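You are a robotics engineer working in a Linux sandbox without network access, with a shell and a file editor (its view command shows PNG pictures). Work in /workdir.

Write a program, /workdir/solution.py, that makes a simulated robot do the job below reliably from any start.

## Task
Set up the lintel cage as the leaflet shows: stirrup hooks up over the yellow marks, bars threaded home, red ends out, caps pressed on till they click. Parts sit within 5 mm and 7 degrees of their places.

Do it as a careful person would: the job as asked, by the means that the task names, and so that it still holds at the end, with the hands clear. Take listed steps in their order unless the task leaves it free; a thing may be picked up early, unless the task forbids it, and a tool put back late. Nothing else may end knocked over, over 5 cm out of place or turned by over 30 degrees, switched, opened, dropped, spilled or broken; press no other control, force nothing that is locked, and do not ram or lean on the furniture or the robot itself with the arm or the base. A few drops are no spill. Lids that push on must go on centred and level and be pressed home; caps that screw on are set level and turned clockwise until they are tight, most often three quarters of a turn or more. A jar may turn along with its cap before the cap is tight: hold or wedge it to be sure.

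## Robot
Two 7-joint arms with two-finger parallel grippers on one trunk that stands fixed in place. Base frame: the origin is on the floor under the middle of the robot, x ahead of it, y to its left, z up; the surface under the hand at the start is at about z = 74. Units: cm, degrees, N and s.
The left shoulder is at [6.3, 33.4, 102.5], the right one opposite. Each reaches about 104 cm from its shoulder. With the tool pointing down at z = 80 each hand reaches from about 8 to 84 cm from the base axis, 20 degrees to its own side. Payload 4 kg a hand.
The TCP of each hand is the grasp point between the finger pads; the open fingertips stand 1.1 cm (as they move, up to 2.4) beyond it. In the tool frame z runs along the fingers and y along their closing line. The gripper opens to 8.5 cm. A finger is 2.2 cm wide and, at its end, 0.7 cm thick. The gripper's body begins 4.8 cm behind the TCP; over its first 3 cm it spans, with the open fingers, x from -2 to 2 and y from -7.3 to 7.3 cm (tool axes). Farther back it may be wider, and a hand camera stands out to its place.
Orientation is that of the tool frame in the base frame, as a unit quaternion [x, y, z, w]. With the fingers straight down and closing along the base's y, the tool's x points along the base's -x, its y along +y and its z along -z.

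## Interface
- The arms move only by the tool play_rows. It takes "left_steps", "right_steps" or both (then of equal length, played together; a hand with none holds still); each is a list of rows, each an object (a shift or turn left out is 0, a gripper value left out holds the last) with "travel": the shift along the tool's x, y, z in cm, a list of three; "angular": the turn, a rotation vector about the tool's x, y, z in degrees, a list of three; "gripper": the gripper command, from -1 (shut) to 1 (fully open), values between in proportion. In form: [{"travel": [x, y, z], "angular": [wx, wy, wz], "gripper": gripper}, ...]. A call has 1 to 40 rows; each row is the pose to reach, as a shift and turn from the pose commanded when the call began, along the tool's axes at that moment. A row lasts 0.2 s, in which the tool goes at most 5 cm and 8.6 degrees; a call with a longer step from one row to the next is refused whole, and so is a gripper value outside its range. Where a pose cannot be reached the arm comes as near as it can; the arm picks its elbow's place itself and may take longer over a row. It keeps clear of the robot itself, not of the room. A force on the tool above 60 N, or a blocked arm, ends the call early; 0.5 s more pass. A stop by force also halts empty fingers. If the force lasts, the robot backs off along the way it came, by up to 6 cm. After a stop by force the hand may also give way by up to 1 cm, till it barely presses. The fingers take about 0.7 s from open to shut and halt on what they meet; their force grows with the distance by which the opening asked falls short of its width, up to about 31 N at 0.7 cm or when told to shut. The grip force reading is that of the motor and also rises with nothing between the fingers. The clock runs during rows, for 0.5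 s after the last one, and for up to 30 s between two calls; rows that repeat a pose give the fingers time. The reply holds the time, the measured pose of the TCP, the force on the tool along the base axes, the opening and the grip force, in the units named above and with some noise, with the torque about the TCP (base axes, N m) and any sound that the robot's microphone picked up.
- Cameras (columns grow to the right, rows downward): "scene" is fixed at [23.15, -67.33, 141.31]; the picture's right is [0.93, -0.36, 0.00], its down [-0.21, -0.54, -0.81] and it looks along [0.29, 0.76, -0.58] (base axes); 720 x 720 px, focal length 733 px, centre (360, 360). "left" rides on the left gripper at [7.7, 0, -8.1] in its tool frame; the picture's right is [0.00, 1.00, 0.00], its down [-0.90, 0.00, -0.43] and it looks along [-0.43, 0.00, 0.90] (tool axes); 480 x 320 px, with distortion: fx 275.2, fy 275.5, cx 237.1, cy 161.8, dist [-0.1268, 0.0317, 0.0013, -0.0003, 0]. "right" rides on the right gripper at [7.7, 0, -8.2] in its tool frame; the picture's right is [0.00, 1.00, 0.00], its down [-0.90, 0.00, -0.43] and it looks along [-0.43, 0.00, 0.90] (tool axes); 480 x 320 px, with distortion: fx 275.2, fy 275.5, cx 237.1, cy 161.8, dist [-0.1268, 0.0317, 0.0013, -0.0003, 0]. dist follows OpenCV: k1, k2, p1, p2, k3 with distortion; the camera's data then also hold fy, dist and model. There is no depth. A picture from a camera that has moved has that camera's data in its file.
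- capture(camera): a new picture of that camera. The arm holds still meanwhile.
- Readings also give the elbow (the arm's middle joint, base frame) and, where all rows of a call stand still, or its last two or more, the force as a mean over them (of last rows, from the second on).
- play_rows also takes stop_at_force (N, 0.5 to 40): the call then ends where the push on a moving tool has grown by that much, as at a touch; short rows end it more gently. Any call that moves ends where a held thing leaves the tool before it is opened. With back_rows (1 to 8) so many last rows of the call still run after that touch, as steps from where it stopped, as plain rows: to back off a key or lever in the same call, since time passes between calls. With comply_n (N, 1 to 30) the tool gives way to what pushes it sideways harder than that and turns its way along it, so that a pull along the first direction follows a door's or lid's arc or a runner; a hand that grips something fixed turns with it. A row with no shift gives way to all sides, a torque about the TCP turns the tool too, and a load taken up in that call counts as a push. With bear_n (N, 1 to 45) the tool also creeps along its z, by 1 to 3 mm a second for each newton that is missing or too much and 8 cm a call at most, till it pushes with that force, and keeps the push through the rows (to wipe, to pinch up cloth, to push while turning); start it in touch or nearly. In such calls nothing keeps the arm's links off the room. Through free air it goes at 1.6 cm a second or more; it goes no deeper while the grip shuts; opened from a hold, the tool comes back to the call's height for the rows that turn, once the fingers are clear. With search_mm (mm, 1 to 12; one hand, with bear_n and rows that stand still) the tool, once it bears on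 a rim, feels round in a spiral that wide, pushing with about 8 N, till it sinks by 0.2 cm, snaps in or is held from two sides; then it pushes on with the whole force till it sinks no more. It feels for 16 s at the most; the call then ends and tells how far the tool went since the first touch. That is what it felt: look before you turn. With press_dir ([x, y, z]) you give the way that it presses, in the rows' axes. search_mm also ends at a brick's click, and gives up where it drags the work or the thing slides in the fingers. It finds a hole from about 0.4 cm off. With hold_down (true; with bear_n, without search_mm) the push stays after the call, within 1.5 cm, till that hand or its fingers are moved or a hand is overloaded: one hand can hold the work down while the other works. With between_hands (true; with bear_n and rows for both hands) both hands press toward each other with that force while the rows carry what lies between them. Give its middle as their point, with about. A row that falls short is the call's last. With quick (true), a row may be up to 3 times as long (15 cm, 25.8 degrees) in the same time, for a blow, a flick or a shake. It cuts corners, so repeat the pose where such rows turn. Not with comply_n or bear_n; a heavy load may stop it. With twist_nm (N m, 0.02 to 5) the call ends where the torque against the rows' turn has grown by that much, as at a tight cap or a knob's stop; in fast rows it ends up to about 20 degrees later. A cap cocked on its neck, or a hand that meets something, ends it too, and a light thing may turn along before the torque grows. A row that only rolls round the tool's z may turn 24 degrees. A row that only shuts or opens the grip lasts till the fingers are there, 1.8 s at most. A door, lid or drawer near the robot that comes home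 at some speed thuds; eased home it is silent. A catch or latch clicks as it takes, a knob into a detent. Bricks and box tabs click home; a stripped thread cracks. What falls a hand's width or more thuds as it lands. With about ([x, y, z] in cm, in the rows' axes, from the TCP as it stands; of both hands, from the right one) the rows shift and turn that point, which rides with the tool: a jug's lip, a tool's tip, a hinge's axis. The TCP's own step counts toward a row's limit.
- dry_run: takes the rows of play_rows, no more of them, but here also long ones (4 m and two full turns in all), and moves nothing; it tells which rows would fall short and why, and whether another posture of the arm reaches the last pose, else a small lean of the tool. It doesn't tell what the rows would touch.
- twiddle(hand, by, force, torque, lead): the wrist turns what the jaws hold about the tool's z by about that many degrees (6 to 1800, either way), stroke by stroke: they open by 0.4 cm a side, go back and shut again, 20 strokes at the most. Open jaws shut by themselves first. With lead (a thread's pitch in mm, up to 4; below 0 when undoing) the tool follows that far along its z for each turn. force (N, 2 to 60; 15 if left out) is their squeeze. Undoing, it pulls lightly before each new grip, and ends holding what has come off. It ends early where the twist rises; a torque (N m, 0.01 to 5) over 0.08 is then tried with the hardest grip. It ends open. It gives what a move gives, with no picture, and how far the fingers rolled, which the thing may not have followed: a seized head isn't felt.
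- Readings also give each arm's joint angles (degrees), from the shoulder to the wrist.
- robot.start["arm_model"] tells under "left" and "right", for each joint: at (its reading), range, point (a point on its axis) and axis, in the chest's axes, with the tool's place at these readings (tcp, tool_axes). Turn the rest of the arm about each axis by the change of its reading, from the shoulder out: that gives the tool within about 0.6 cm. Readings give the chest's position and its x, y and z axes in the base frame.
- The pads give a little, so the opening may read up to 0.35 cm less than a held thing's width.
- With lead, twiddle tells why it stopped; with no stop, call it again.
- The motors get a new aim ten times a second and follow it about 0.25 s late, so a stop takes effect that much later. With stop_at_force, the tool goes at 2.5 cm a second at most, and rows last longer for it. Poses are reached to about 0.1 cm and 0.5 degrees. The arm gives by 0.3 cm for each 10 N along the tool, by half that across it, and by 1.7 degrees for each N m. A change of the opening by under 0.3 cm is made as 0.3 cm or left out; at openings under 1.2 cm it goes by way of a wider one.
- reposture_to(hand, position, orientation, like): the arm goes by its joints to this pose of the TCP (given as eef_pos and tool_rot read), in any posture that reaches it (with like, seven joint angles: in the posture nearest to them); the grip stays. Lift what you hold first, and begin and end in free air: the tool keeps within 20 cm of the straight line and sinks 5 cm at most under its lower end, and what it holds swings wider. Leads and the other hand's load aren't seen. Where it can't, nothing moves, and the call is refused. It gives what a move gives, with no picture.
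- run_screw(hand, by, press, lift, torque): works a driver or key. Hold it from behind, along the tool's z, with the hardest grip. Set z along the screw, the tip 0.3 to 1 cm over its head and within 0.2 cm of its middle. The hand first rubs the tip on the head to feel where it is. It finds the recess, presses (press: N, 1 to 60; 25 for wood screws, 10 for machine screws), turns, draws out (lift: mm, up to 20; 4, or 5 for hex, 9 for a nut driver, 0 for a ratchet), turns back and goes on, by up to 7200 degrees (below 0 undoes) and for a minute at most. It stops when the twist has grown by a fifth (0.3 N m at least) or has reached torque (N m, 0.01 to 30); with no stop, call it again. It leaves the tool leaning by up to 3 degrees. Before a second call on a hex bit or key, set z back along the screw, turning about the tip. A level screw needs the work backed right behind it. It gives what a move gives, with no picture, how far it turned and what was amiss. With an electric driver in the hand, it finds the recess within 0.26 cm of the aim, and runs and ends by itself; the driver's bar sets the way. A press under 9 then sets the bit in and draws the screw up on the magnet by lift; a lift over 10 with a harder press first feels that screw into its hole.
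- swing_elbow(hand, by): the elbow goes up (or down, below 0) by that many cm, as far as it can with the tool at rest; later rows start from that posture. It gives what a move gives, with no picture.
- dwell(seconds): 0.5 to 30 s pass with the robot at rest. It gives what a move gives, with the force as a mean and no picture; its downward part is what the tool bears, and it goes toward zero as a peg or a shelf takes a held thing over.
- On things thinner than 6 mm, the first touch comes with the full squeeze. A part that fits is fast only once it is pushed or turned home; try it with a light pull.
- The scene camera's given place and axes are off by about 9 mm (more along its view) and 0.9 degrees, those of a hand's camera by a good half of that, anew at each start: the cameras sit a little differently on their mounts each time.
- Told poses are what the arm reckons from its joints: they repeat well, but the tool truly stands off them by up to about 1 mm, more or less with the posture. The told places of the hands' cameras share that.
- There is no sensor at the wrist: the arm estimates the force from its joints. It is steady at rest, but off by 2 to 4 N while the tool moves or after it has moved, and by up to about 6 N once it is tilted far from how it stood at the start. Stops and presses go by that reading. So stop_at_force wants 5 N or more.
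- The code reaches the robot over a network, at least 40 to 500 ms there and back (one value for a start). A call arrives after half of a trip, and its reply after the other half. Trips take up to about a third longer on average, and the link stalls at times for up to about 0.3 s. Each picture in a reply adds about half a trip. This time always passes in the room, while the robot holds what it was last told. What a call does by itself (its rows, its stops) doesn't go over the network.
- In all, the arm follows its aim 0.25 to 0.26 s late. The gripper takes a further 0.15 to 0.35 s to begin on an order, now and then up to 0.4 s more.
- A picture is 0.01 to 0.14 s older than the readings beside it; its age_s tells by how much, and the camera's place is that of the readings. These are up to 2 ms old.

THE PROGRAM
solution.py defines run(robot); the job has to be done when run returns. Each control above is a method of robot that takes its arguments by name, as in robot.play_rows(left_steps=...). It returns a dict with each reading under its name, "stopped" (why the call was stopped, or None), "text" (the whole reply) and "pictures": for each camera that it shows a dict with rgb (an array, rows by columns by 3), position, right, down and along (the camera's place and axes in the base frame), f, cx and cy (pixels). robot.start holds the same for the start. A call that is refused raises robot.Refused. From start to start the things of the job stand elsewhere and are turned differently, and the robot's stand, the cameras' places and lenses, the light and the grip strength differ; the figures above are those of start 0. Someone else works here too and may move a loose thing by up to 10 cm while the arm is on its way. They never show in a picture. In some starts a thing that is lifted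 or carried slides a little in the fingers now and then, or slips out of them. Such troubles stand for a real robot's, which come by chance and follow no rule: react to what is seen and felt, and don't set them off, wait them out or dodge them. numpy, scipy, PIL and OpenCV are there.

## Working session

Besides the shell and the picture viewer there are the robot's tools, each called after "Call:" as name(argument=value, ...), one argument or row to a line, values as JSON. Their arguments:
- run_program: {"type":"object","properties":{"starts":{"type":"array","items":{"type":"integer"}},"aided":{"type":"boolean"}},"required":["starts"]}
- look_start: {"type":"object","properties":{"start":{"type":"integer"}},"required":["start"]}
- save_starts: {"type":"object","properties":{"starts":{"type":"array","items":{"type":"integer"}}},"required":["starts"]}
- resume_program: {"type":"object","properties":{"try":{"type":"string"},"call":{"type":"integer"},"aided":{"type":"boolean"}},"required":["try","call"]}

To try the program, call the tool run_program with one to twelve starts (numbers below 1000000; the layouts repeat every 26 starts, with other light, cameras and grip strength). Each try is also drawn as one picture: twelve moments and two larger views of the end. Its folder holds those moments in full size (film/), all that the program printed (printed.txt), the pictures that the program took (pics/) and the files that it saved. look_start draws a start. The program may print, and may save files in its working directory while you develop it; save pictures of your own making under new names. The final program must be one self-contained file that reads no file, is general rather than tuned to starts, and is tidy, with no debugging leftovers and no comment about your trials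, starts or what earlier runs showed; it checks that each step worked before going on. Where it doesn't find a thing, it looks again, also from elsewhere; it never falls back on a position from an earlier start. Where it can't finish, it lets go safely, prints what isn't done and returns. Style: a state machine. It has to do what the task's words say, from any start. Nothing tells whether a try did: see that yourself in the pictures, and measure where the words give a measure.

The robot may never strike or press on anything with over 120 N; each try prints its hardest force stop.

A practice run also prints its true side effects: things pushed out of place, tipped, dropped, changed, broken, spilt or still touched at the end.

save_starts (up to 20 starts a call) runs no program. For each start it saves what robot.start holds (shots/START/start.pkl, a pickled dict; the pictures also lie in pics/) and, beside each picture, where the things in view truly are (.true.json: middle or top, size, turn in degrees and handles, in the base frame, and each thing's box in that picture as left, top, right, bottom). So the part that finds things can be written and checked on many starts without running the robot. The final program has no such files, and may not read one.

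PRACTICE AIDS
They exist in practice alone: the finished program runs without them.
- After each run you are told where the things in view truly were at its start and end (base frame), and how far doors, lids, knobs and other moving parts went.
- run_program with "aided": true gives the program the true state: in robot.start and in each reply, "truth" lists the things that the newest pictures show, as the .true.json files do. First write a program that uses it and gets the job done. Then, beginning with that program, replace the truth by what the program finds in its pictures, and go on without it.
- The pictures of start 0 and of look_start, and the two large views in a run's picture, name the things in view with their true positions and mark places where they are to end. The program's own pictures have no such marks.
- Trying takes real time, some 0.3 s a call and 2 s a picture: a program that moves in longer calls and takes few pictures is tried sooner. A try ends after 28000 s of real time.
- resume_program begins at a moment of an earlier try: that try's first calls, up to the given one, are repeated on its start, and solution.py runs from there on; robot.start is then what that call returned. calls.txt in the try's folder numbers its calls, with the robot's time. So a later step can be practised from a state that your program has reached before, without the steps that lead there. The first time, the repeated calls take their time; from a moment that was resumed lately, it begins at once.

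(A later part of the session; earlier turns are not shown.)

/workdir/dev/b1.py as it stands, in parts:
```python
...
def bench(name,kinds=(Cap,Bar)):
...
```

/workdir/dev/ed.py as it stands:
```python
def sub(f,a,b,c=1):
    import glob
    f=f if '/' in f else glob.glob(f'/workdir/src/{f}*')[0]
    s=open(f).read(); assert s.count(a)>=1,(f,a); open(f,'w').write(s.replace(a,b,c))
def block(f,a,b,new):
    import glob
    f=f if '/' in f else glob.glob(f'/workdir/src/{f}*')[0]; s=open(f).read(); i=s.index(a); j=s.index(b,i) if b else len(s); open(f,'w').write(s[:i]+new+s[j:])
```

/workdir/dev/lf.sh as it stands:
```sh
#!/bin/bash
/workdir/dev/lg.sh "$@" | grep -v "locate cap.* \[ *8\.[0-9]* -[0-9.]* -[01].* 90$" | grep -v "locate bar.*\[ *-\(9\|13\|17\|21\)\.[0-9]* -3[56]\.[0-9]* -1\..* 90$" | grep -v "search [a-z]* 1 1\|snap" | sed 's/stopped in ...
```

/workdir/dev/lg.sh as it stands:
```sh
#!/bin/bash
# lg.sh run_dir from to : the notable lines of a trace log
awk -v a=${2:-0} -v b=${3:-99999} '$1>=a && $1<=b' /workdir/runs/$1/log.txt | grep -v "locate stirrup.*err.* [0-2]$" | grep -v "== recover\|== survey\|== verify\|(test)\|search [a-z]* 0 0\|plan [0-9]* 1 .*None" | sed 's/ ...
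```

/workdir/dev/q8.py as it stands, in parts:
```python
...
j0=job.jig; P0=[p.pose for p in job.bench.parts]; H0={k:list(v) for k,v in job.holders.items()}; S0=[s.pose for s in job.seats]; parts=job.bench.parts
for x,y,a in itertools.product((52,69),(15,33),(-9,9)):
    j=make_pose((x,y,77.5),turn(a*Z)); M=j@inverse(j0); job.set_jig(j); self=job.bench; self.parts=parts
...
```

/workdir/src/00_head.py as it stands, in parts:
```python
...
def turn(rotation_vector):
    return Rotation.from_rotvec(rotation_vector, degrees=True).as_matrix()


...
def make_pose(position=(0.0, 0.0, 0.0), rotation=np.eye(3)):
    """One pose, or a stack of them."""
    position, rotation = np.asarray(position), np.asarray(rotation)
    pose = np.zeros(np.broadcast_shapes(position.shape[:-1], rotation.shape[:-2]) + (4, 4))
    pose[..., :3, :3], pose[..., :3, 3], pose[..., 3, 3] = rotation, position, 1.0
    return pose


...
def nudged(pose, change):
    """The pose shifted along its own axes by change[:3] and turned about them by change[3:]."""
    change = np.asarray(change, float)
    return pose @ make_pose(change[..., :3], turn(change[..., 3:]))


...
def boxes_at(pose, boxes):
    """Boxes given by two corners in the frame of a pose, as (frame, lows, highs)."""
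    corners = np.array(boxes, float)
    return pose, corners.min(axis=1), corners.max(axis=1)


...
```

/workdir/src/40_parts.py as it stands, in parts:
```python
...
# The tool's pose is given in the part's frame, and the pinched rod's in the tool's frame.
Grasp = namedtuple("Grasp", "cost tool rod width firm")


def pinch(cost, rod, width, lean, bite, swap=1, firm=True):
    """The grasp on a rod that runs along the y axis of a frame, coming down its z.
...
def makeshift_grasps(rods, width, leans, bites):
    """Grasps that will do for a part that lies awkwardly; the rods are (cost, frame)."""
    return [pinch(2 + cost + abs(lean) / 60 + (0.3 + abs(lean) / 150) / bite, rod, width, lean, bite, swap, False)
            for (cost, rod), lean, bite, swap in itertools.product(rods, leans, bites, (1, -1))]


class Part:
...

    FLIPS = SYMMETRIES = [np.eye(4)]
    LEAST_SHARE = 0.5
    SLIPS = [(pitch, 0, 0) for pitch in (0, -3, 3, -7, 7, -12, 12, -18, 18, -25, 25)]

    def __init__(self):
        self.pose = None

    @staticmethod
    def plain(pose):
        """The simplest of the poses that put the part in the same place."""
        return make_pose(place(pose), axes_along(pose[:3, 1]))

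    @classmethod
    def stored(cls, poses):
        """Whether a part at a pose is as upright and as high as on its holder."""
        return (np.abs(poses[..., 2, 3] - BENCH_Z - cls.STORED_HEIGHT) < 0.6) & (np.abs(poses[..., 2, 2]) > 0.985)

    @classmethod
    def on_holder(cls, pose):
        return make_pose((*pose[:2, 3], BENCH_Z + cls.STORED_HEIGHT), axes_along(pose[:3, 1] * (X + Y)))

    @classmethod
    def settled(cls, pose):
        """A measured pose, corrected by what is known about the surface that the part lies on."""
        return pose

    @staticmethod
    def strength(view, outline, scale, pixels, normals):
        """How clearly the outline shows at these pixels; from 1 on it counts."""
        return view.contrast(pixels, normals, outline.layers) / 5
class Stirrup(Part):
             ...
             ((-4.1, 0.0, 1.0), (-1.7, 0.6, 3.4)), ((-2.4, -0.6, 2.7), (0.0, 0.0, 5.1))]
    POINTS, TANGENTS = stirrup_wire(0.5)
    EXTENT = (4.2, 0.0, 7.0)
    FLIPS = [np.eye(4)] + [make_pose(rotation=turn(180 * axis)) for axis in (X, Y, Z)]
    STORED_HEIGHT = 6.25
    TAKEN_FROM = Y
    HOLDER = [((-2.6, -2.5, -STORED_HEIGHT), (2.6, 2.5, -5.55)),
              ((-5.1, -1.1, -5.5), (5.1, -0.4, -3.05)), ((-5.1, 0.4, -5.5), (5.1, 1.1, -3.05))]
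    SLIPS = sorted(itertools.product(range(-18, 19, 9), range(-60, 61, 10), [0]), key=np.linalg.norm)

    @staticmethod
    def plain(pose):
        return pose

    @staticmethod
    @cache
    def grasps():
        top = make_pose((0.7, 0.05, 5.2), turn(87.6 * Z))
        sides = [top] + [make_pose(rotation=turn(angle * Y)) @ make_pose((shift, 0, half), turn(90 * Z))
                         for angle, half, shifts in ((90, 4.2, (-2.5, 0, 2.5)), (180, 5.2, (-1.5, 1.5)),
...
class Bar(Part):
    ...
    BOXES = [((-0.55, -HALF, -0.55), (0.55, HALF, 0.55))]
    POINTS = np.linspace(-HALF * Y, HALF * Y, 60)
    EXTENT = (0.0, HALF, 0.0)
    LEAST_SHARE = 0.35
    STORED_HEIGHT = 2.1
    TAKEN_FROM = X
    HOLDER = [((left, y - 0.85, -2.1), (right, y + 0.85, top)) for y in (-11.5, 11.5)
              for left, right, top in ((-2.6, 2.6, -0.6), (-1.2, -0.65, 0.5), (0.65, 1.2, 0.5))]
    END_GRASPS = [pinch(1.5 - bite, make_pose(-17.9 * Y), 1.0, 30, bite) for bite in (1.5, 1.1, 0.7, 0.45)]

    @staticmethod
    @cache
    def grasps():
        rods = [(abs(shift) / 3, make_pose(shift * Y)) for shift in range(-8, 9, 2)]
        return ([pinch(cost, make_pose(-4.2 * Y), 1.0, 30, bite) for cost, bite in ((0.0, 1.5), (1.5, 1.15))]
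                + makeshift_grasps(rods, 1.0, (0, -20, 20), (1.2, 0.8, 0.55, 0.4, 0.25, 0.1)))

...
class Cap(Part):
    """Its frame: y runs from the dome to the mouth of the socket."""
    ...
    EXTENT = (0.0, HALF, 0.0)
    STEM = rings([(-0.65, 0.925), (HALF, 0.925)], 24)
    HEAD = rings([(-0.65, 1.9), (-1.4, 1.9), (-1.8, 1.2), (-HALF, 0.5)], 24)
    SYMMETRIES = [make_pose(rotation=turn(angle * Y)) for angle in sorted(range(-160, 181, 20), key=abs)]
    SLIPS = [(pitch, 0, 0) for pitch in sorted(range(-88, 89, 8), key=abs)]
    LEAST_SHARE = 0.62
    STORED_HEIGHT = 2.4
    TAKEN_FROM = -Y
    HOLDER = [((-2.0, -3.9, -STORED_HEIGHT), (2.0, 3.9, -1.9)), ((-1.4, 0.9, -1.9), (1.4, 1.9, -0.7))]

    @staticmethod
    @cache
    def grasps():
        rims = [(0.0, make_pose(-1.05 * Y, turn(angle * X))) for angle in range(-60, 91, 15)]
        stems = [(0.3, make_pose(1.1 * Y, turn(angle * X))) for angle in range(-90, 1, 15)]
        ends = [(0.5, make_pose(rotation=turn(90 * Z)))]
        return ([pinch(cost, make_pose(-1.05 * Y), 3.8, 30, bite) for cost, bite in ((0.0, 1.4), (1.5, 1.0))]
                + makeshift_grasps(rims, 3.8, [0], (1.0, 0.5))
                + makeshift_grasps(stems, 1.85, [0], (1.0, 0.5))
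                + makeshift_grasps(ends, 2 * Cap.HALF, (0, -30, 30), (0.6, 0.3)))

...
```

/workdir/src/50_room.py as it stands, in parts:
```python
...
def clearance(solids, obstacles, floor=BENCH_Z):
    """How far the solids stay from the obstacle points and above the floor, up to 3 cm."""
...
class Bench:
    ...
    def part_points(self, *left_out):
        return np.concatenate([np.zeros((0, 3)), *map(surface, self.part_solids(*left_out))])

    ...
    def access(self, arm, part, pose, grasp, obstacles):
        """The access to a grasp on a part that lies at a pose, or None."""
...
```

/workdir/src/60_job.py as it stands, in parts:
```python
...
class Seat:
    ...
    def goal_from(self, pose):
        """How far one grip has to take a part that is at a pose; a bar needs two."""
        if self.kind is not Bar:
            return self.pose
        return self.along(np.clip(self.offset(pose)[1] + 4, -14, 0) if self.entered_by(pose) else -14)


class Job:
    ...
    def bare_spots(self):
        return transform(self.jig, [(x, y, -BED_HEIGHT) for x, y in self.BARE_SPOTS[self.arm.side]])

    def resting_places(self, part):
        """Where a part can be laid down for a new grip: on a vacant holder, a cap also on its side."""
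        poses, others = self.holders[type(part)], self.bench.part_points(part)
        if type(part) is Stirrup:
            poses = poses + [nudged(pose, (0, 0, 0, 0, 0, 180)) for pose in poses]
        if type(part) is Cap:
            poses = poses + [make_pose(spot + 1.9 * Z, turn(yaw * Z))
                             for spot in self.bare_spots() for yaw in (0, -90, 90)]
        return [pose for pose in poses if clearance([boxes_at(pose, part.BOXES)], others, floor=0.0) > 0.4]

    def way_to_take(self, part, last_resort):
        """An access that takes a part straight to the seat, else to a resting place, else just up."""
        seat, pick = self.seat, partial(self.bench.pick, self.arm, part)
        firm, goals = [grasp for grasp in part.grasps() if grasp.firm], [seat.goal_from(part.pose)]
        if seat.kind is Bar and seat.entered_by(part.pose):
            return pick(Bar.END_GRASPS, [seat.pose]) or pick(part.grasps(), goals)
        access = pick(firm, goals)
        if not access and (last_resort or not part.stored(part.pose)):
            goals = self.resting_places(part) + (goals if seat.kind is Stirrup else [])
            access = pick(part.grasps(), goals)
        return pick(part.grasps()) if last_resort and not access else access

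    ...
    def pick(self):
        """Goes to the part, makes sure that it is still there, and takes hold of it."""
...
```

```bash
cd /workdir && python - <<'EOF'
exec(open('dev/ed.py').read())
block('60','    def resting_places(self','    def way_to_take(','''    def resting_places(self, part):
        """Where a part can be laid down for a firm grip: on a vacant holder, a cap also on its side."""
        poses, others, obstacles = self.holders[type(part)], self.bench.part_points(part), self.bench.obstacles(part)
        if type(part) is Stirrup:
            poses = poses + [nudged(pose, (0, 0, 0, 0, 0, 180)) for pose in poses]
        if type(part) is Cap:
            poses = poses + [make_pose(spot + 1.9 * Z, turn(yaw * Z))
                             for spot in self.bare_spots() for yaw in (0, -90, 90)]
        return [pose for pose in poses if clearance([boxes_at(pose, part.BOXES)], others, floor=0.0) > 0.4
                and any(self.bench.access(self.arm, part, pose, grasp, obstacles) for grasp in part.FIRM_GRASPS)]

''')
sub('60','''        firm, goals = [grasp for grasp in part.grasps() if grasp.firm], [seat.goal_from(part.pose)]
''','''        goals = [seat.goal_from(part.pose)]
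''')
sub('60','pick(firm, goals)','pick(part.FIRM_GRASPS, goals)')
sub('40','''    @staticmethod
    @cache
    def grasps():
        top = make_pose((0.7, 0.05, 5.2), turn(87.6 * Z))
        sides = [top] + [make_pose(rotation=turn(angle * Y)) @ make_pose((shift, 0, half), turn(90 * Z))
                         for angle, half, shifts in ((90, 4.2, (-2.5, 0, 2.5)), (180, 5.2, (-1.5, 1.5)),
                                                     (270, 4.2, (-2.5, 0)))
                         for shift in shifts]
        rods = [(abs(roll) / 120 + (side is not top), nudged(side, (0, 0, 0, 0, roll, 0)))
                for side in sides for roll in range(-135, 136, 15)]
        return ([pinch(abs(lean) / 40, top, 0.6, lean, 1.3, swap)
                 for lean in (0, -10, 10, -20, 20) for swap in (1, -1)]
                + makeshift_grasps(rods, 0.6, (0, -25, 25, -45, 45), (1.2, 0.7, 0.45, 0.3, 0.15)))
''','''    @classmethod
    @cache
    def grasps(cls):
        sides = [make_pose(rotation=turn(angle * Y)) @ make_pose((shift, 0, half), turn(90 * Z))
                 for angle, half, shifts in ((90, 4.2, (-2.5, 0, 2.5)), (180, 5.2, (-1.5, 1.5)), (270, 4.2, (-2.5, 0)))
                 for shift in shifts]
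        rods = [(abs(roll) / 120 + (side is not STIRRUP_TOP), nudged(side, (0, 0, 0, 0, roll, 0)))
                for side in [STIRRUP_TOP, *sides] for roll in range(-135, 136, 15)]
        return cls.FIRM_GRASPS + makeshift_grasps(rods, 0.6, (0, -25, 25, -45, 45), (1.2, 0.7, 0.45, 0.3, 0.15))
''')
sub('40','''range(-60, 61, 10), [0]), key=np.linalg.norm)
''','''range(-60, 61, 10), [0]), key=np.linalg.norm)
    FIRM_GRASPS = [pinch(abs(lean) / 40, STIRRUP_TOP, 0.6, lean, 1.3, swap)
                   for lean in (0, -10, 10, -20, 20) for swap in (1, -1)]
''')
sub('40','''Grasp = namedtuple("Grasp", "cost tool rod width firm")
''','''Grasp = namedtuple("Grasp", "cost tool rod width firm")
STIRRUP_TOP = make_pose((0.7, 0.05, 5.2), turn(87.6 * Z))
''')
sub('40','''    @staticmethod
    @cache
    def grasps():
        rods = [(abs(shift) / 3, make_pose(shift * Y)) for shift in range(-8, 9, 2)]
        return ([pinch(cost, make_pose(-4.2 * Y), 1.0, 30, bite) for cost, bite in ((0.0, 1.5), (1.5, 1.15))]
                + makeshift_grasps(rods, 1.0, (0, -20, 20), (1.2, 0.8, 0.55, 0.4, 0.25, 0.1)))
''','''    @classmethod
    @cache
    def grasps(cls):
        rods = [(abs(shift) / 3, make_pose(shift * Y)) for shift in range(-8, 9, 2)]
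        return cls.FIRM_GRASPS + makeshift_grasps(rods, 1.0, (0, -20, 20), (1.2, 0.8, 0.55, 0.4, 0.25, 0.1))
''')
sub('40','''    END_GRASPS =''','''    FIRM_GRASPS = [pinch(cost, make_pose(-4.2 * Y), 1.0, 30, bite) for cost, bite in ((0.0, 1.5), (1.5, 1.15))]
    END_GRASPS =''')
sub('40','''    @staticmethod
    @cache
    def grasps():
        rims''','''    @classmethod
    @cache
    def grasps(cls):
        rims''')
sub('40','''        return ([pinch(cost, make_pose(-1.05 * Y), 3.8, 30, bite) for cost, bite in ((0.0, 1.4), (1.5, 1.0))]
''','''        return (cls.FIRM_GRASPS
''')
sub('40','2 * Cap.HALF, (0','2 * cls.HALF, (0')
sub('40','''(1.4, 1.9, -0.7))]
''','''(1.4, 1.9, -0.7))]
    FIRM_GRASPS = [pinch(cost, make_pose(-1.05 * Y), 3.8, 30, bite) for cost, bite in ((0.0, 1.4), (1.5, 1.0))]
''')
sub('/workdir/dev/q8.py','itertools.product((52,69),(15,33),(-9,9))','[(73.5,16.6,-5.5),(72,26,-6),(68.8,28.4,2.5),(63,28,7),(52,30.5,2.8),(54.5,17.7,0),(58,26.6,-4.4),(57,16,-6)]')
EOF
python dev/q8.py | tail -8
```

```text
73.5 16.6 -5.5 24/7 18/1 23/6 10/6 20/3 20/5 7/5 24/11 14/11 1/6 2/12 28/4 6/4 32/10 12/10 3/4 2/10
72 26 -6 19/2 20/4 20/3 20/4 19/2 23/5 9/5 27/11 15/11 6/6 6/11 31/3 7/3 34/9 13/9 5/4 3/10
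68.8 28.4 2.5 23/6 23/8 23/6 22/6 21/4 17/2 4/2 21/8 10/8 10/2 11/8 25/0 3/0 29/6 9/6 11/1 10/6
63 28 7 29/12 29/13 28/11 27/11 25/8 18/4 6/4 23/10 12/10 10/5 0/11 26/3 4/3 30/9 10/9 1/3 1/9
52 30.5 2.8 32/16 33/29 28/10 32/28 30/14 33/16 20/16 37/22 26/22 15/17 16/23 41/14 18/14 !34/X 24/20 16/15 14/21
54.5 17.7 0 30/13 29/25 28/11 31/16 29/13 33/20 21/20 37/26 27/26 13/20 15/26 41/18 19/18 !34/X 25/24 16/18 16/24
58 26.6 -4.4 32/15 32/17 33/16 32/16 31/14 35/17 21/17 39/22 27/22 17/18 18/23 43/15 19/15 !34/X 25/20 17/16 16/21
57 16 -6 32/16 32/16 31/14 29/14 27/11 37/22 24/22 41/28 30/28 17/22 19/28 !30/X 22/20 !33/X 28/25 19/20 19/26
```

```bash
cd /workdir && python dev/sum.py 030_; dev/lf.sh 030_start104 230 345 | cut -c1-130; for s in 102 105; do awk '{print $4}' runs/030_start$s/calls.txt | sort | uniq -c; done
```

```text
030_start100 ['0.81', (12, 0.9), 22, 30, 15, 16] laydowns 2
030_start101 ['0.88', (12, 0.88), 22, 30, 22, 15] laydowns 2
030_start102 ['0.67', (12, 0.9), 16, 15, 22, 28] laydowns 5
030_start103 ['0.95', (12, 0.91), 16, 23, 17, 15] laydowns 2
030_start104 ['0.85', (12, 0.87), 23, 24, 21, 30] laydowns 6
030_start105 ['0.78', (12, 0.87), 24, 23, 25, 25] laydowns 2
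030_start106 ['0.59', (12, 0.89), 29, 16] laydowns 11
030_start107 ['0.79', (12, 0.85), 30, 14, 31, 22] laydowns 2
('load', 'bar') 89 median 0.77 low [(0.63, '30_start100', '346'), (0.63, '30_start101', '304'), (0.66, '30_start107', '329')] err90 [0.09 0.29 0.15]
('load', 'cap') 34 median 0.87 low [(0.79, '30_start102', '244'), (0.79, '30_start106', '242'), (0.8, '30_start102', '224')] err90 [0.09 0.14 0.07]
('load', 'stirrup') 41 median 0.81 low [(0.73, '30_start104', '91'), (0.73, '30_start107', '142'), (0.74, '30_start101', '127')] err90 [0.12 0.13 0.13]
('pick', 'bar') 91 median 0.76 low [(0.55, '30_start101', '198'), (0.57, '30_start100', '372'), (0.57, '30_start105', '200')] err90 [0.11 0.19 0.07]
('pick', 'cap') 33 median 0.98 low [(0.79, '30_start100', '234'), (0.81, '30_start104', '261'), (0.82, '30_start105', '231')] err90 [0.1  0.14 0.08]
('pick', 'stirrup') 40 median 0.76 low [(0.6, '30_start105', '102'), (0.64, '30_start101', '66'), (0.64, '30_start105', '85')] err90 [0.13 0.14 0.11]
('survey', 'bar') 78 median 0.85 low [(0.75, '30_start105', '50'), (0.76, '30_start101', '49'), (0.76, '30_start104', '337')] err90 [0.1  0.19 0.  ]
('survey', 'cap') 99 median 0.93 low [(0.85, '30_start100', '47'), (0.85, '30_start104', '258'), (0.86, '30_start101', '49')] err90 [0.08 0.1  0.1 ]
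('survey', 'stirrup') 40 median 0.82 low [(0.71, '30_start102', '66'), (0.73, '30_start100', '62'), (0.73, '30_start102', '66')] err90 [0.13 0.13 0.11]
('verify', 'bar') 31 median 0.66 low [(0.52, '30_start102', '422'), (0.52, '30_start106', '320'), (0.56, '30_start101', '321')] err90 [0.15 0.19 0.14]
('verify', 'cap') 30 median 0.94 low [(0.87, '30_start100', '230'), (0.87, '30_start101', '231'), (0.89, '30_start102', '530')] err90 [0.14 0.16 0.11]
('verify', 'stirrup') 40 median 0.79 low [(0.66, '30_start107', '148'), (0.68, '30_start104', '134'), (0.68, '30_start105', '135')] err90 [0.18 0.08 0.12]
230 locate cap [0.97] [ 3.06 -21.64 1.26 0.22 -0.11 0.63] err [ 0.01 -0.07 0.01] 90
230 == pick lower near cap
237 == press_cap lower near cap
239 ! stopped in row 9 (right hand): the held thing left the tool; None F [-1.9 0.5 -0.7]
239 PRINT press_cap: stopped in row 9 (right hand): the held thing left the tool
258 locate cap [0.85] [ -2.99 -32.46 -1.55 95.89 -24.53 -32.59] err [ 0.08 -0.12 0.1 ] 180
258 plan 85 8 cpu 0.9 [2.9 0.38 4.05] [-0. 2.43 1.33] [ 0.28 -0.51 -0.82]
258 == pick lower near cap
261 locate cap [0.81] [ -2.98 -32.34 -1.69 95.1 -24.37 -32.64] err [ 0.1 -0.01 -0.05] 180
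264 == lift lower near cap
269 load [0.98] 1 change [-0.01 0.11 0. 7.5 0.19 -0.21] err [ 0.02 -0.02 -0.05] 177
269 == lay_down lower near cap
272 ! stopped in row 9 (right hand): the held thing left the tool; None F [1.7 1.6 0.4]
272 PRINT lay_down: stopped in row 9 (right hand): the held thing left the tool
290 locate cap [0.96] [ 25.19 -47.89 -1.94 -22.71 -5.74 39.47] err [ 0.04 -0.05 0.01] 70
290 plan 85 8 cpu 0.2 [2.6 0.31 5.4 ] [-0. -1.92 1.51] [ 0.35 0.48 -0.81]
290 == pick lower near cap
293 locate cap [1.0] [ 25.13 -47.78 -2.01 -22.37 -5.53 39.88] err [-0.03 0.07 -0.06] 70
296 == lift lower near cap
302 load [0.86] 1 change [-0.04 0.09 -0.08 5.49 1.65 1.01] err [-0.03 0.07 0.02] 70
302 == lay_down lower near cap
307 PRINT lay_down: the right arm cannot change its posture
307 == lay_down lower near cap
315 load [0.93] 1 change [-0.01 -0.06 0.04 -1.27 -0.5 -0.22] err [0.02 0.01 0.07] 89
317 let go [ 8.52 -52.34 -1.11 0.01 0.06 -1.61] F [-0.97 2.31 2.2 ] err [-0.04 0.01 0.04] 91
337 == pick lower near cap
342 == press_cap lower near cap
    151 capture
      7 dwell
    364 play_rows
     13 reposture_to
    116 capture
      3 dwell
    292 play_rows
     14 reposture_to
```

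```bash
cd /workdir && cp -r src /tmp/src_031 && dev/build.sh dev/trace.py dev/rec.py && cat src/15_wire.py | cut -c1-150 && cat src/20_view.py
```

```text
2034 /workdir/solution.py
# ----------------------------------------------------------------------------- pictures

# A small network that tells rusty wire from wood, shadows and paint by the colours across a line.
# Each row is one hidden unit: fifteen input weights, its bias and its output weight.
WIRE_UNITS = np.float32([
    [-167, -351, 189, 120, 609, -292, -169, -563, 180, 10, -80, -119, -10, 8, 52, 1, 10],
    [6, 19, -3, -8, -273, 207, -202, 184, -330, 66, -69, 274, -4, 2, 3, 1, 10],
    [3, -7, 10, -3, -37, 20, 9, 177, -121, -2, -67, -15, 7, -65, -131, -3, -10],
    [-2, 98, -6, -29, 56, 42, -110, -298, 94, 9, -9, 67, -9, 34, 49, 4, -10],
    [13, -12, 28, -2, 0, 25, 3, 201, -134, -18, -36, 76, 17, 71, -46, 12, -10],
    [6, -64, 22, -3, -47, -56, -14, -255, 50, 18, 102, -41, 5, -415, -48, -3, -10],
    [21, 105, 150, -61, 81, -324, 31, -52, -124, -1, 139, 98, -1, 8, -16, 13, -10],
    [3, -22, -48, -22, -155, 168, -43, -11, -27, 10, 40, 65, -34, 105, 57, -12, -10],
    [-8, -176, -105, -28, 293, 247, 29, -84, -142, -43, 217, 97, 24, 20, -127, -18, -10],
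    [-2, -15, -60, -128, -350, 117, 36, 78, -417, -67, -108, 196, 0, -70, -22, 15, -10],
    [-55, -179, -16, 93, 118, 66, -23, -41, -27, 17, 33, 14, 14, -257, -96, 29, -10],
    [-17, -79, -23, 14, 581, 244, 13, -132, -107, 4, -36, -19, 9, 415, 416, -27, -10]]) / 10
WIRE_BIAS = 8.7

# The layers of a picture: in each of them one material is brighter than the wood around it.
YELLOW, DARK, RED, STEEL = range(4)
COMPASS = np.array([(np.cos(angle), np.sin(angle)) for angle in np.arange(8) * np.pi / 8], np.float32)


class View:
    """A picture from a hand's camera, with the hand's state at that moment."""

    def __init__(self, picture, arm):
        self.arm = arm
        self.rgb = np.asarray(picture["rgb"], np.float32)
        self.size = np.array(self.rgb.shape[1::-1])
        self.smooth = cv2.GaussianBlur(self.rgb, (0, 0), 0.7)
        red, green, blue = np.log(np.array(cv2.split(self.smooth)) + 12)
        self.tones = np.dstack([green, red - green, blue - green])
        self.tint = np.median(self.tones[::3, ::3], axis=(0, 1))
        told = np.array([picture["right"], picture["down"], picture["along"]], float).T
        self.told = make_pose(picture["position"], Rotation.from_matrix(told).as_matrix())
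        self.focal = np.array([picture["f"], picture.get("fy", picture["f"])], float)
        self.centre = np.array([picture["cx"], picture["cy"]], float)
        self.distortion = np.array(picture.get("dist", np.zeros(5)), float)
        self.hands = [boxes_at(arm.pose, finger_boxes(arm.opening)),
                      boxes_at(arm.other.pose, hand_boxes(arm.other.opening))]

    @property
    def pose(self):
        """Where the camera is, going by the calibration of its mount."""
        return nudged(self.told, self.arm.mount)

    @cached_property
    def balanced(self):
        """The tones relative to the picture's brightness and to the camera's colour cast."""
        return self.tones - np.float32([self.tint[0], *self.arm.tint[1:]])

    @cached_property
    def layers(self):
        bright, reddish, bluish = cv2.split(100 * self.balanced)
        return [-reddish - bluish, -2 * np.exp((bright + reddish) / 100 + 4), reddish + bluish, bluish - reddish]

    @cached_property
    def streaks(self):
        """The tones smeared at right angles to each compass direction, one below the other."""
        return np.vstack([np.mean([sample(self.balanced, self.pixel_grid() + step * normal[::-1] * (1, -1))
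                                   for step in range(-5, 6, 2)], axis=0) for normal in COMPASS])

    @cached_property
    def wire_maps(self):
        """For each compass direction, the percent chance that a pixel is the middle of a distant wire."""
        odds = np.array([self.wire_odds(self.pixel_grid(), normal, 2.7) for normal in COMPASS])
        return np.uint8(50 + 50 * np.tanh(odds / 2 + 0.6))

    def pixel_grid(self):
        return np.float32(np.dstack(np.meshgrid(*map(np.arange, self.size))))

    def wire_odds(self, pixels, normals, radius):
        """The log odds that a wire of a radius (in pixels) runs through each pixel, across its normal."""
        band = np.float32(compass_index(normals)[..., None] * (0, self.size[1]))
        first, second, middle, third, fourth = (
            sample(self.streaks, np.clip(pixels + offset * normals, 0, np.float32(self.size - 1)) + band)
            for offset in (-radius - 2, -radius / 2, 0, radius / 2, radius + 2))
        sides, odds = [tap - middle for tap in (first, second, third, fourth)], WIRE_BIAS
        for taps in (sides, sides[::-1]):
            inputs = np.concatenate(taps + [middle], axis=-1)
            odds += np.maximum(inputs @ WIRE_UNITS[:, :15].T + WIRE_UNITS[:, 15], 0) @ WIRE_UNITS[:, 16]
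        return odds

    def project(self, points, pose=None):
        """The pixels of points, and which of them lie in the picture."""
        pose = self.pose if pose is None else pose
        local = (points - place(pose)) @ axes(pose)
        depth = np.maximum(local[..., 2], 0.5)
        x, y = local[..., 0] / depth, local[..., 1] / depth
        k1, k2, p1, p2, k3 = self.distortion
        r2 = np.minimum(x * x + y * y, 2.5)
        gain = 1 + r2 * (k1 + r2 * (k2 + r2 * k3)) + 2 * p1 * y + 2 * p2 * x
        u = self.focal[0] * (x * gain + p2 * r2) + self.centre[0]
        v = self.focal[1] * (y * gain + p1 * r2) + self.centre[1]
        inside = ((depth > 2) & (r2 < 2.5) & (u > 3) & (v > 3)
                  & (u < self.size[0] - 4) & (v < self.size[1] - 4))
        return np.stack([u, v], axis=-1), inside

    def rays(self, pixels):
        matrix = np.array([[self.focal[0], 0, self.centre[0]], [0, self.focal[1], self.centre[1]], Z])
        flat = cv2.undistortPoints(np.array(pixels, float).reshape(-1, 1, 2), matrix, self.distortion)
        return unit(rotate(self.pose, np.c_[flat[:, 0], np.ones(len(flat))]))

    def hidden(self, points, solids=(), slack=0.25):
        """Which points lie behind a hand or one of the solids."""
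        result = np.zeros(len(points), bool)
        eye = place(self.pose)
        distance = np.linalg.norm(points - eye, axis=1)
        for frame, lows, highs in (*self.hands, *solids):
            start = (eye - place(frame)) @ axes(frame)
            sight = np.float32(((points - eye) @ axes(frame)).T[:, None] + 1e-6)
            first = np.float32(lows - 0.05 - start).T[..., None] / sight
            second = np.float32(highs + 0.05 - start).T[..., None] / sight
            enter, leave = np.minimum(first, second).max(axis=0), np.maximum(first, second).min(axis=0)
            result |= ((enter < leave) & (enter > 0) & (enter < 1 - slack / distance)).any(axis=0)
        return result

    def sees(self, points, solids=()):
        return self.project(points)[1] & ~self.hidden(points, solids)

    def normals(self, outline):
        """The pixels of an outline and its outward normals in the picture."""
        pixels = self.project(outline.points)[0]
        along = unit(self.project(outline.points + 0.02 * outline.tangents)[0] - pixels)
        outward = self.project(outline.points + 0.02 * outline.outward)[0] - pixels
        normals = along[..., ::-1] * (1, -1)
        return pixels, normals * np.sign((normals * outward).sum(axis=-1, keepdims=True))

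    def contrast(self, pixels, normals, layers):
        """How much brighter the inside of each edge is than its outside; pixels is (edges, ..., 2)."""
        result = np.zeros(pixels.shape[:-1], np.float32)
        for layer in np.unique(layers):
            mine = layers == layer
            result[mine] = (sample(self.layers[layer], pixels[mine] - 1.2 * normals[mine])
                            - sample(self.layers[layer], pixels[mine] + 1.2 * normals[mine]))
        return result

    def sharpness(self, pixels, normals):
        """How much the colour changes across each edge, in whatever way."""
        return np.linalg.norm(sample(self.smooth, pixels - normals) - sample(self.smooth, pixels + normals), axis=-1)


def compass_index(normals):
    return np.rint(np.arctan2(normals[..., 1], normals[..., 0]) * 8 / np.pi).astype(int) % 8


def sample(image, pixels):
    """An image's values at pixels of any shape (..., 2)."""
    flat = np.asarray(pixels, np.float32).reshape(-1, 2)
    padded = np.zeros((len(flat) // 1024 + 1, 1024, 2), np.float32)
    padded.reshape(-1, 2)[:len(flat)] = flat
    values = cv2.remap(image, padded, None, cv2.INTER_LINEAR, borderMode=cv2.BORDER_REPLICATE)
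    return values.reshape(-1, *image.shape[2:])[:len(flat)].reshape(np.shape(pixels)[:-1] + image.shape[2:])


def nearest_peaks(measure, pixels, normals, reach):
    """For each pixel, where a measure peaks within reach along its normal, and how high."""
    reach = np.reshape(reach, (-1, 1))
    widest = np.ceil(reach.max(initial=1)) + 1
    offsets = np.arange(-widest, widest + 0.1, 0.5)
    profile = measure(pixels[:, None] + offsets[:, None] * normals[:, None], normals[:, None])
    before, middle, after = profile[:, :-2], profile[:, 1:-1], profile[:, 2:]
    peaks = middle * ((middle >= before) & (middle >= after) & (np.abs(offsets[1:-1]) <= reach))
    best = (peaks * np.exp(-0.5 * (offsets[1:-1] / reach) ** 2)).argmax(axis=1)
    rows = np.arange(len(best))
    before, middle, after = before[rows, best], peaks[rows, best], after[rows, best]
    fraction = 0.25 * (after - before) / np.maximum(2 * middle - before - after, 1e-3)
    offset = offsets[best + 1] + np.clip(fraction, -0.25, 0.25)
    return pixels + offset[:, None] * normals, middle


class Outline:
    """Points on the edges of a thing, with the layer in which each edge shows."""

    def __init__(self, points, tangents, outward, layers):
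        self.points, self.tangents, self.outward, self.layers = points, tangents, outward, layers

    def at(self, pose):
        return Outline(transform(pose, self.points), rotate(pose, self.tangents),
                       rotate(pose, self.outward), self.layers)

    def only(self, chosen):
        return Outline(self.points[chosen], self.tangents[chosen], self.outward[chosen],
                       self.layers[chosen])


def adjust(misfit, values, spread, tolerance):
    """A few robust Gauss-Newton steps on a misfit in pixels; the values are drawn to zero by spread."""
    prior = np.diag((0.5 / np.asarray(spread, float)) ** 2)
    errors = misfit(values)
    jacobian = np.array([(misfit(values + 1e-3 * e) - errors) / 1e-3 for e in np.eye(len(values))]).T
    step = np.zeros(len(values))
    for _ in range(4):
        weighted = jacobian.T / (1 + ((errors + jacobian @ step) / tolerance) ** 2)
        step = -np.linalg.solve(weighted @ jacobian + prior, weighted @ errors + prior @ values)
    return values + step
```

Call:
run_program(
  starts=[106,108,109,110,111,115,117,121],
  aided=true,
)

```text
start 106: the program ran to its end; ended at 727 s after 361 calls; force stops 0; side effects: none; picture: runs/031_start106/film.png
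truly, at the start (base frame, cm): lintel stirrup middle [48.9, 38.9, 80.3], turned -89.0 degrees; lintel stirrup middle [49.1, 33.9, 80.3], turned -89.0 degrees; lintel stirrup middle [49.2, 28.9, 80.3], turned -89.0 degrees; lintel stirrup middle [49.3, 23.9, 80.3], turned -89.0 degrees; lintel stirrup middle [49.5, 18.9, 80.3], turned -89.0 degrees; red-ended bar middle [46.3, -10.1, 76.1], turned -179.0 degrees; red-ended bar middle [50.1, -10.0, 76.1], turned 1.0 degrees; red-ended bar middle [54.1, -9.9, 76.1], turned 1.0 degrees; red-ended bar middle [58.3, -9.8, 76.1], turned -179.0 degrees; mushroom cap middle [76.0, -2.3, 76.4], turned 177.0 degrees; mushroom cap middle [76.2, -10.1, 76.4], turned 177.0 degrees; mushroom cap middle [76.4, -17.9, 76.4], turned 177.0 degrees; mushroom cap middle [76.6, -25.7, 76.4], turned 177.0 degrees
truly, at the end (base frame, cm): lintel stirrup middle [66.6, 37.5, 83.0], turned -89.0 degrees; lintel stirrup middle [66.6, 31.8, 83.0], turned 91.0 degrees; lintel stirrup middle [66.8, 26.3, 83.0], turned -89.0 degrees; lintel stirrup middle [66.9, 20.8, 83.0], turned 91.0 degrees; lintel stirrup middle [67.1, 15.6, 83.0], turned -89.0 degrees; red-ended bar middle [63.7, 23.7, 87.0], turned -179.0 degrees; red-ended bar middle [70.0, 23.8, 87.0], turned 1.0 degrees; red-ended bar middle [63.8, 23.7, 78.8], turned 1.0 degrees; red-ended bar middle [69.9, 23.8, 78.8], turned -179.0 degrees; mushroom cap middle [64.2, 4.8, 87.0], turned -180.0 degrees; mushroom cap middle [70.5, 4.9, 87.0], turned -179.0 degrees; mushroom cap middle [64.2, 4.8, 78.8], turned -179.0 degrees; mushroom cap middle [70.4, 4.9, 78.8], turned -179.0 degrees
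361 The cage is set up.

start 108: the program ran to its end; ended at 715 s after 354 calls; force stops 0; side effects: none; picture: runs/031_start108/film.png
truly, at the start (base frame, cm): lintel stirrup middle [41.9, 28.5, 80.3], turned -90.0 degrees; lintel stirrup middle [42.0, 23.5, 80.3], turned -90.0 degrees; lintel stirrup middle [42.0, 18.5, 80.3], turned -90.0 degrees; lintel stirrup middle [42.0, 13.5, 80.3], turned -90.0 degrees; lintel stirrup middle [42.0, 8.5, 80.3], turned -90.0 degrees; red-ended bar middle [38.2, -20.4, 76.1], turned -180.0 degrees; red-ended bar middle [42.0, -20.4, 76.1], turned 0.0 degrees; red-ended bar middle [46.0, -20.4, 76.1], turned 0.0 degrees; red-ended bar middle [50.2, -20.4, 76.1], turned -180.0 degrees; mushroom cap middle [68.1, -13.3, 76.4], turned 176.0 degrees; mushroom cap middle [68.1, -21.1, 76.4], turned 176.0 degrees; mushroom cap middle [68.2, -28.9, 76.4], turned 176.0 degrees; mushroom cap middle [68.2, -36.7, 76.4], turned 176.0 degrees
truly, at the end (base frame, cm): lintel stirrup middle [59.5, 26.8, 83.0], turned -90.0 degrees; lintel stirrup middle [59.4, 21.2, 83.0], turned 90.0 degrees; lintel stirrup middle [59.6, 15.7, 83.0], turned -90.0 degrees; lintel stirrup middle [59.4, 10.1, 83.0], turned 91.0 degrees; lintel stirrup middle [59.6, 4.7, 83.0], turned -89.0 degrees; red-ended bar middle [56.4, 12.9, 87.0], turned -180.0 degrees; red-ended bar middle [62.6, 13.0, 87.0], turned 0.0 degrees; red-ended bar middle [56.4, 12.9, 78.8], turned 0.0 degrees; red-ended bar middle [62.6, 13.0, 78.8], turned -180.0 degrees; mushroom cap middle [56.4, -6.0, 87.0], turned 179.0 degrees; mushroom cap middle [62.7, -5.9, 87.0], turned 179.0 degrees; mushroom cap middle [56.5, -6.0, 78.8], turned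 179.0 degrees; mushroom cap middle [62.7, -5.9, 78.8], turned 1.0 degrees
354 The cage is set up.

start 109: the program ran to its end; ended at 675 s after 358 calls; force stops 0; side effects: none; picture: runs/031_start109/film.png
truly, at the start (base frame, cm): lintel stirrup middle [49.0, 33.2, 80.3], turned -94.0 degrees; lintel stirrup middle [48.6, 28.2, 80.3], turned -94.0 degrees; lintel stirrup middle [48.2, 23.2, 80.3], turned -94.0 degrees; lintel stirrup middle [47.9, 18.2, 80.3], turned -94.0 degrees; lintel stirrup middle [47.5, 13.2, 80.3], turned -94.0 degrees; red-ended bar middle [41.5, -15.3, 76.1], turned 176.0 degrees; red-ended bar middle [45.3, -15.6, 76.1], turned -4.0 degrees; red-ended bar middle [49.2, -15.9, 76.1], turned -4.0 degrees; red-ended bar middle [53.4, -16.2, 76.1], turned 176.0 degrees; mushroom cap middle [71.8, -10.5, 76.4], turned 172.0 degrees; mushroom cap middle [71.2, -18.3, 76.4], turned 172.0 degrees; mushroom cap middle [70.6, -26.1, 76.4], turned 172.0 degrees; mushroom cap middle [70.1, -33.8, 76.4], turned 172.0 degrees; short ribbed bar middle [52.9, -75.2, 76.1], turned -94.0 degrees; short ribbed bar middle [52.6, -79.4, 76.1], turned -94.0 degrees; short ribbed bar middle [52.3, -83.2, 76.1], turned -94.0 degrees
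truly, at the end (base frame, cm): lintel stirrup middle [66.2, 30.1, 83.0], turned -94.0 degrees; lintel stirrup middle [65.9, 24.3, 83.0], turned 86.0 degrees; lintel stirrup middle [65.6, 19.1, 83.0], turned -94.0 degrees; lintel stirrup middle [65.0, 13.6, 83.0], turned 86.0 degrees; lintel stirrup middle [64.8, 8.1, 83.0], turned -94.0 degrees; red-ended bar middle [62.2, 16.5, 87.0], turned 176.0 degrees; red-ended bar middle [68.4, 16.1, 87.0], turned -4.0 degrees; red-ended bar middle [62.2, 16.5, 78.8], turned -4.0 degrees; red-ended bar middle [68.4, 16.1, 78.8], turned 176.0 degrees; mushroom cap middle [60.7, -2.3, 87.0], turned 175.0 degrees; mushroom cap middle [67.0, -2.8, 87.0], turned 175.0 degrees; mushroom cap middle [60.7, -2.3, 78.8], turned -3.0 degrees; mushroom cap middle [67.0, -2.8, 78.8], turned 176.0 degrees; short ribbed bar middle [52.9, -75.2, 76.1], turned -94.0 degrees; short ribbed bar middle [52.6, -79.4, 76.1], turned -94.0 degrees; short ribbed bar middle [52.3, -83.2, 76.1], turned -94.0 degrees
358 The cage is set up.

start 110: the program ran to its end; ended at 628 s after 362 calls; force stops 0; side effects: none; picture: runs/031_start110/film.png
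truly, at the start (base frame, cm): lintel stirrup middle [41.9, 32.9, 80.3], turned -88.0 degrees; lintel stirrup middle [42.0, 27.9, 80.3], turned -88.0 degrees; lintel stirrup middle [42.2, 22.9, 80.3], turned -88.0 degrees; lintel stirrup middle [42.4, 17.9, 80.3], turned -88.0 degrees; lintel stirrup middle [42.5, 12.9, 80.3], turned -88.0 degrees; red-ended bar middle [39.6, -16.1, 76.1], turned -178.0 degrees; red-ended bar middle [43.4, -16.0, 76.1], turned 2.0 degrees; red-ended bar middle [47.4, -15.8, 76.1], turned 2.0 degrees; red-ended bar middle [51.6, -15.7, 76.1], turned -178.0 degrees; mushroom cap middle [69.2, -8.1, 76.4], turned 178.0 degrees; mushroom cap middle [69.5, -15.9, 76.4], turned 178.0 degrees; mushroom cap middle [69.7, -23.7, 76.4], turned 178.0 degrees; mushroom cap middle [70.0, -31.5, 76.4], turned 178.0 degrees
truly, at the end (base frame, cm): lintel stirrup middle [59.3, 31.7, 83.0], turned -88.0 degrees; lintel stirrup middle [59.5, 26.0, 83.0], turned 92.0 degrees; lintel stirrup middle [59.8, 20.5, 83.0], turned -88.0 degrees; lintel stirrup middle [59.9, 15.0, 83.0], turned 92.0 degrees; lintel stirrup middle [60.2, 9.5, 83.0], turned -88.0 degrees; red-ended bar middle [56.7, 17.8, 87.0], turned -178.0 degrees; red-ended bar middle [63.0, 18.0, 87.0], turned 2.0 degrees; red-ended bar middle [56.8, 17.8, 78.8], turned 2.0 degrees; red-ended bar middle [63.0, 18.0, 78.8], turned -178.0 degrees; mushroom cap middle [57.4, -1.1, 87.0], turned -179.0 degrees; mushroom cap middle [63.6, -0.9, 87.0], turned -178.0 degrees; mushroom cap middle [57.4, -1.1, 78.8], turned -179.0 degrees; mushroom cap middle [63.6, -0.9, 78.8], turned 167.0 degrees
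362 The cage is set up.

start 111: the program ran to its end; ended at 636 s after 362 calls; force stops 0; side effects: none; picture: runs/031_start111/film.png
truly, at the start (base frame, cm): lintel stirrup middle [40.2, 44.3, 80.3], turned -86.0 degrees; lintel stirrup middle [40.5, 39.3, 80.3], turned -86.0 degrees; lintel stirrup middle [40.8, 34.3, 80.3], turned -86.0 degrees; lintel stirrup middle [41.2, 29.3, 80.3], turned -86.0 degrees; lintel stirrup middle [41.5, 24.3, 80.3], turned -86.0 degrees; red-ended bar middle [39.5, -4.8, 76.1], turned -176.0 degrees; red-ended bar middle [43.3, -4.5, 76.1], turned 4.0 degrees; red-ended bar middle [47.3, -4.3, 76.1], turned 4.0 degrees; red-ended bar middle [51.4, -4.0, 76.1], turned -176.0 degrees; mushroom cap middle [68.9, 4.2, 76.4], turned 180.0 degrees; mushroom cap middle [69.4, -3.6, 76.4], turned 180.0 degrees; mushroom cap middle [69.9, -11.4, 76.4], turned 180.0 degrees; mushroom cap middle [70.4, -19.2, 76.4], turned 180.0 degrees
truly, at the end (base frame, cm): lintel stirrup middle [57.8, 43.7, 83.0], turned -86.0 degrees; lintel stirrup middle [58.2, 38.0, 83.0], turned 93.0 degrees; lintel stirrup middle [58.5, 32.7, 83.0], turned -86.0 degrees; lintel stirrup middle [58.8, 26.9, 83.0], turned 93.0 degrees; lintel stirrup middle [59.3, 21.6, 83.0], turned -87.0 degrees; red-ended bar middle [55.6, 29.6, 87.0], turned -176.0 degrees; red-ended bar middle [61.8, 30.0, 87.0], turned 4.0 degrees; red-ended bar middle [55.6, 29.6, 78.8], turned 4.0 degrees; red-ended bar middle [61.8, 30.0, 78.8], turned -176.0 degrees; mushroom cap middle [56.8, 10.8, 87.0], turned -177.0 degrees; mushroom cap middle [63.0, 11.2, 87.0], turned -177.0 degrees; mushroom cap middle [56.8, 10.8, 78.8], turned -177.0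 degrees; mushroom cap middle [63.0, 11.2, 78.8], turned -177.0 degrees
362 The cage is set up.

start 115: the program ran to its end; ended at 708 s after 382 calls; force stops 0; side effects: none; picture: runs/031_start115/film.png
truly, at the start (base frame, cm): lintel stirrup middle [55.3, 31.2, 80.3], turned -96.0 degrees; lintel stirrup middle [54.8, 26.2, 80.3], turned -96.0 degrees; lintel stirrup middle [54.3, 21.2, 80.3], turned -96.0 degrees; lintel stirrup middle [53.8, 16.2, 80.3], turned -96.0 degrees; lintel stirrup middle [53.4, 11.3, 80.3], turned -96.0 degrees; red-ended bar middle [46.7, -17.1, 76.1], turned 174.0 degrees; red-ended bar middle [50.5, -17.5, 76.1], turned -6.0 degrees; red-ended bar middle [54.4, -17.9, 76.1], turned -6.0 degrees; red-ended bar middle [58.6, -18.3, 76.1], turned 174.0 degrees; mushroom cap middle [77.1, -13.0, 76.4], turned 170.0 degrees; mushroom cap middle [76.4, -20.8, 76.4], turned 170.0 degrees; mushroom cap middle [75.6, -28.5, 76.4], turned 170.0 degrees; mushroom cap middle [74.8, -36.3, 76.4], turned 170.0 degrees
truly, at the end (base frame, cm): lintel stirrup middle [72.5, 27.7, 83.0], turned -95.0 degrees; lintel stirrup middle [72.0, 21.9, 83.0], turned 84.0 degrees; lintel stirrup middle [71.5, 16.7, 83.0], turned -96.0 degrees; lintel stirrup middle [70.9, 11.1, 83.0], turned 84.0 degrees; lintel stirrup middle [70.5, 5.8, 83.0], turned -96.0 degrees; red-ended bar middle [68.1, 14.3, 87.0], turned 174.0 degrees; red-ended bar middle [74.3, 13.6, 87.0], turned -6.0 degrees; red-ended bar middle [68.1, 14.3, 78.8], turned -6.0 degrees; red-ended bar middle [74.3, 13.6, 78.8], turned 174.0 degrees; mushroom cap middle [66.2, -4.6, 87.0], turned 174.0 degrees; mushroom cap middle [72.5, -5.2, 87.0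], turned 174.0 degrees; mushroom cap middle [66.2, -4.5, 78.8], turned 173.0 degrees; mushroom cap middle [72.5, -5.2, 78.8], turned -5.0 degrees
382 The cage is set up.

start 117: the program ran to its end; ended at 719 s after 360 calls; force stops 0; side effects: none; picture: runs/031_start117/film.png
truly, at the start (base frame, cm): lintel stirrup middle [54.8, 30.1, 80.3], turned -96.0 degrees; lintel stirrup middle [54.2, 25.1, 80.3], turned -96.0 degrees; lintel stirrup middle [53.7, 20.2, 80.3], turned -96.0 degrees; lintel stirrup middle [53.1, 15.2, 80.3], turned -96.0 degrees; lintel stirrup middle [52.6, 10.2, 80.3], turned -96.0 degrees; red-ended bar middle [45.5, -18.1, 76.1], turned 174.0 degrees; red-ended bar middle [49.3, -18.5, 76.1], turned -6.0 degrees; red-ended bar middle [53.3, -18.9, 76.1], turned -6.0 degrees; red-ended bar middle [57.4, -19.4, 76.1], turned 174.0 degrees; mushroom cap middle [76.0, -14.3, 76.4], turned 170.0 degrees; mushroom cap middle [75.2, -22.1, 76.4], turned 170.0 degrees; mushroom cap middle [74.3, -29.9, 76.4], turned 170.0 degrees; mushroom cap middle [73.4, -37.6, 76.4], turned 170.0 degrees
truly, at the end (base frame, cm): lintel stirrup middle [71.9, 26.4, 83.0], turned -96.0 degrees; lintel stirrup middle [71.3, 20.7, 83.0], turned 84.0 degrees; lintel stirrup middle [70.8, 15.2, 83.0], turned -96.0 degrees; lintel stirrup middle [70.1, 10.0, 83.0], turned 84.0 degrees; lintel stirrup middle [69.6, 4.5, 83.0], turned -96.0 degrees; red-ended bar middle [67.3, 13.0, 87.0], turned 174.0 degrees; red-ended bar middle [73.5, 12.3, 87.0], turned -6.0 degrees; red-ended bar middle [67.3, 13.0, 78.8], turned -6.0 degrees; red-ended bar middle [73.5, 12.3, 78.8], turned 174.0 degrees; mushroom cap middle [65.2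, -5.7, 87.0], turned 173.0 degrees; mushroom cap middle [71.5, -6.4, 87.0], turned 173.0 degrees; mushroom cap middle [65.2, -5.7, 78.8], turned -5.0 degrees; mushroom cap middle [71.4, -6.4, 78.8], turned -3.0 degrees
360 The cage is set up.

start 121: the program ran to its end; ended at 679 s after 363 calls; force stops 0; side effects: none; picture: runs/031_start121/film.png
truly, at the start (base frame, cm): lintel stirrup middle [40.6, 38.4, 80.3], turned -83.0 degrees; lintel stirrup middle [41.1, 33.4, 80.3], turned -83.0 degrees; lintel stirrup middle [41.7, 28.5, 80.3], turned -83.0 degrees; lintel stirrup middle [42.3, 23.5, 80.3], turned -83.0 degrees; lintel stirrup middle [42.9, 18.5, 80.3], turned -83.0 degrees; red-ended bar middle [42.4, -10.6, 76.1], turned -173.0 degrees; red-ended bar middle [46.2, -10.2, 76.1], turned 7.0 degrees; red-ended bar middle [50.2, -9.7, 76.1], turned 7.0 degrees; red-ended bar middle [54.3, -9.2, 76.1], turned -173.0 degrees; mushroom cap middle [71.3, -0.1, 76.4], turned -177.0 degrees; mushroom cap middle [72.2, -7.9, 76.4], turned -177.0 degrees; mushroom cap middle [73.1, -15.6, 76.4], turned -177.0 degrees; mushroom cap middle [74.0, -23.4, 76.4], turned -177.0 degrees
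truly, at the end (base frame, cm): lintel stirrup middle [58.2, 38.7, 83.0], turned -83.0 degrees; lintel stirrup middle [58.8, 33.1, 83.0], turned 97.0 degrees; lintel stirrup middle [59.6, 27.5, 83.0], turned -83.0 degrees; lintel stirrup middle [60.1, 22.0, 83.0], turned 97.0 degrees; lintel stirrup middle [60.8, 16.9, 83.0], turned -83.0 degrees; red-ended bar middle [56.7, 24.6, 87.0], turned -173.0 degrees; red-ended bar middle [62.9, 25.3, 87.0], turned 7.0 degrees; red-ended bar middle [56.7, 24.6, 78.8], turned 7.0 degrees; red-ended bar middle [62.9, 25.3, 78.8], turned -173.0 degrees; mushroom cap middle [58.9, 5.8, 87.0], turned 38.0 degrees; mushroom cap middle [65.1, 6.6, 87.0], turned -173.0 degrees; mushroom cap middle [58.9, 5.8, 78.8], turned -174.0 degrees; mushroom cap middle [65.1, 6.6, 78.8], turned -174.0 degrees
363 The cage is set up.
```

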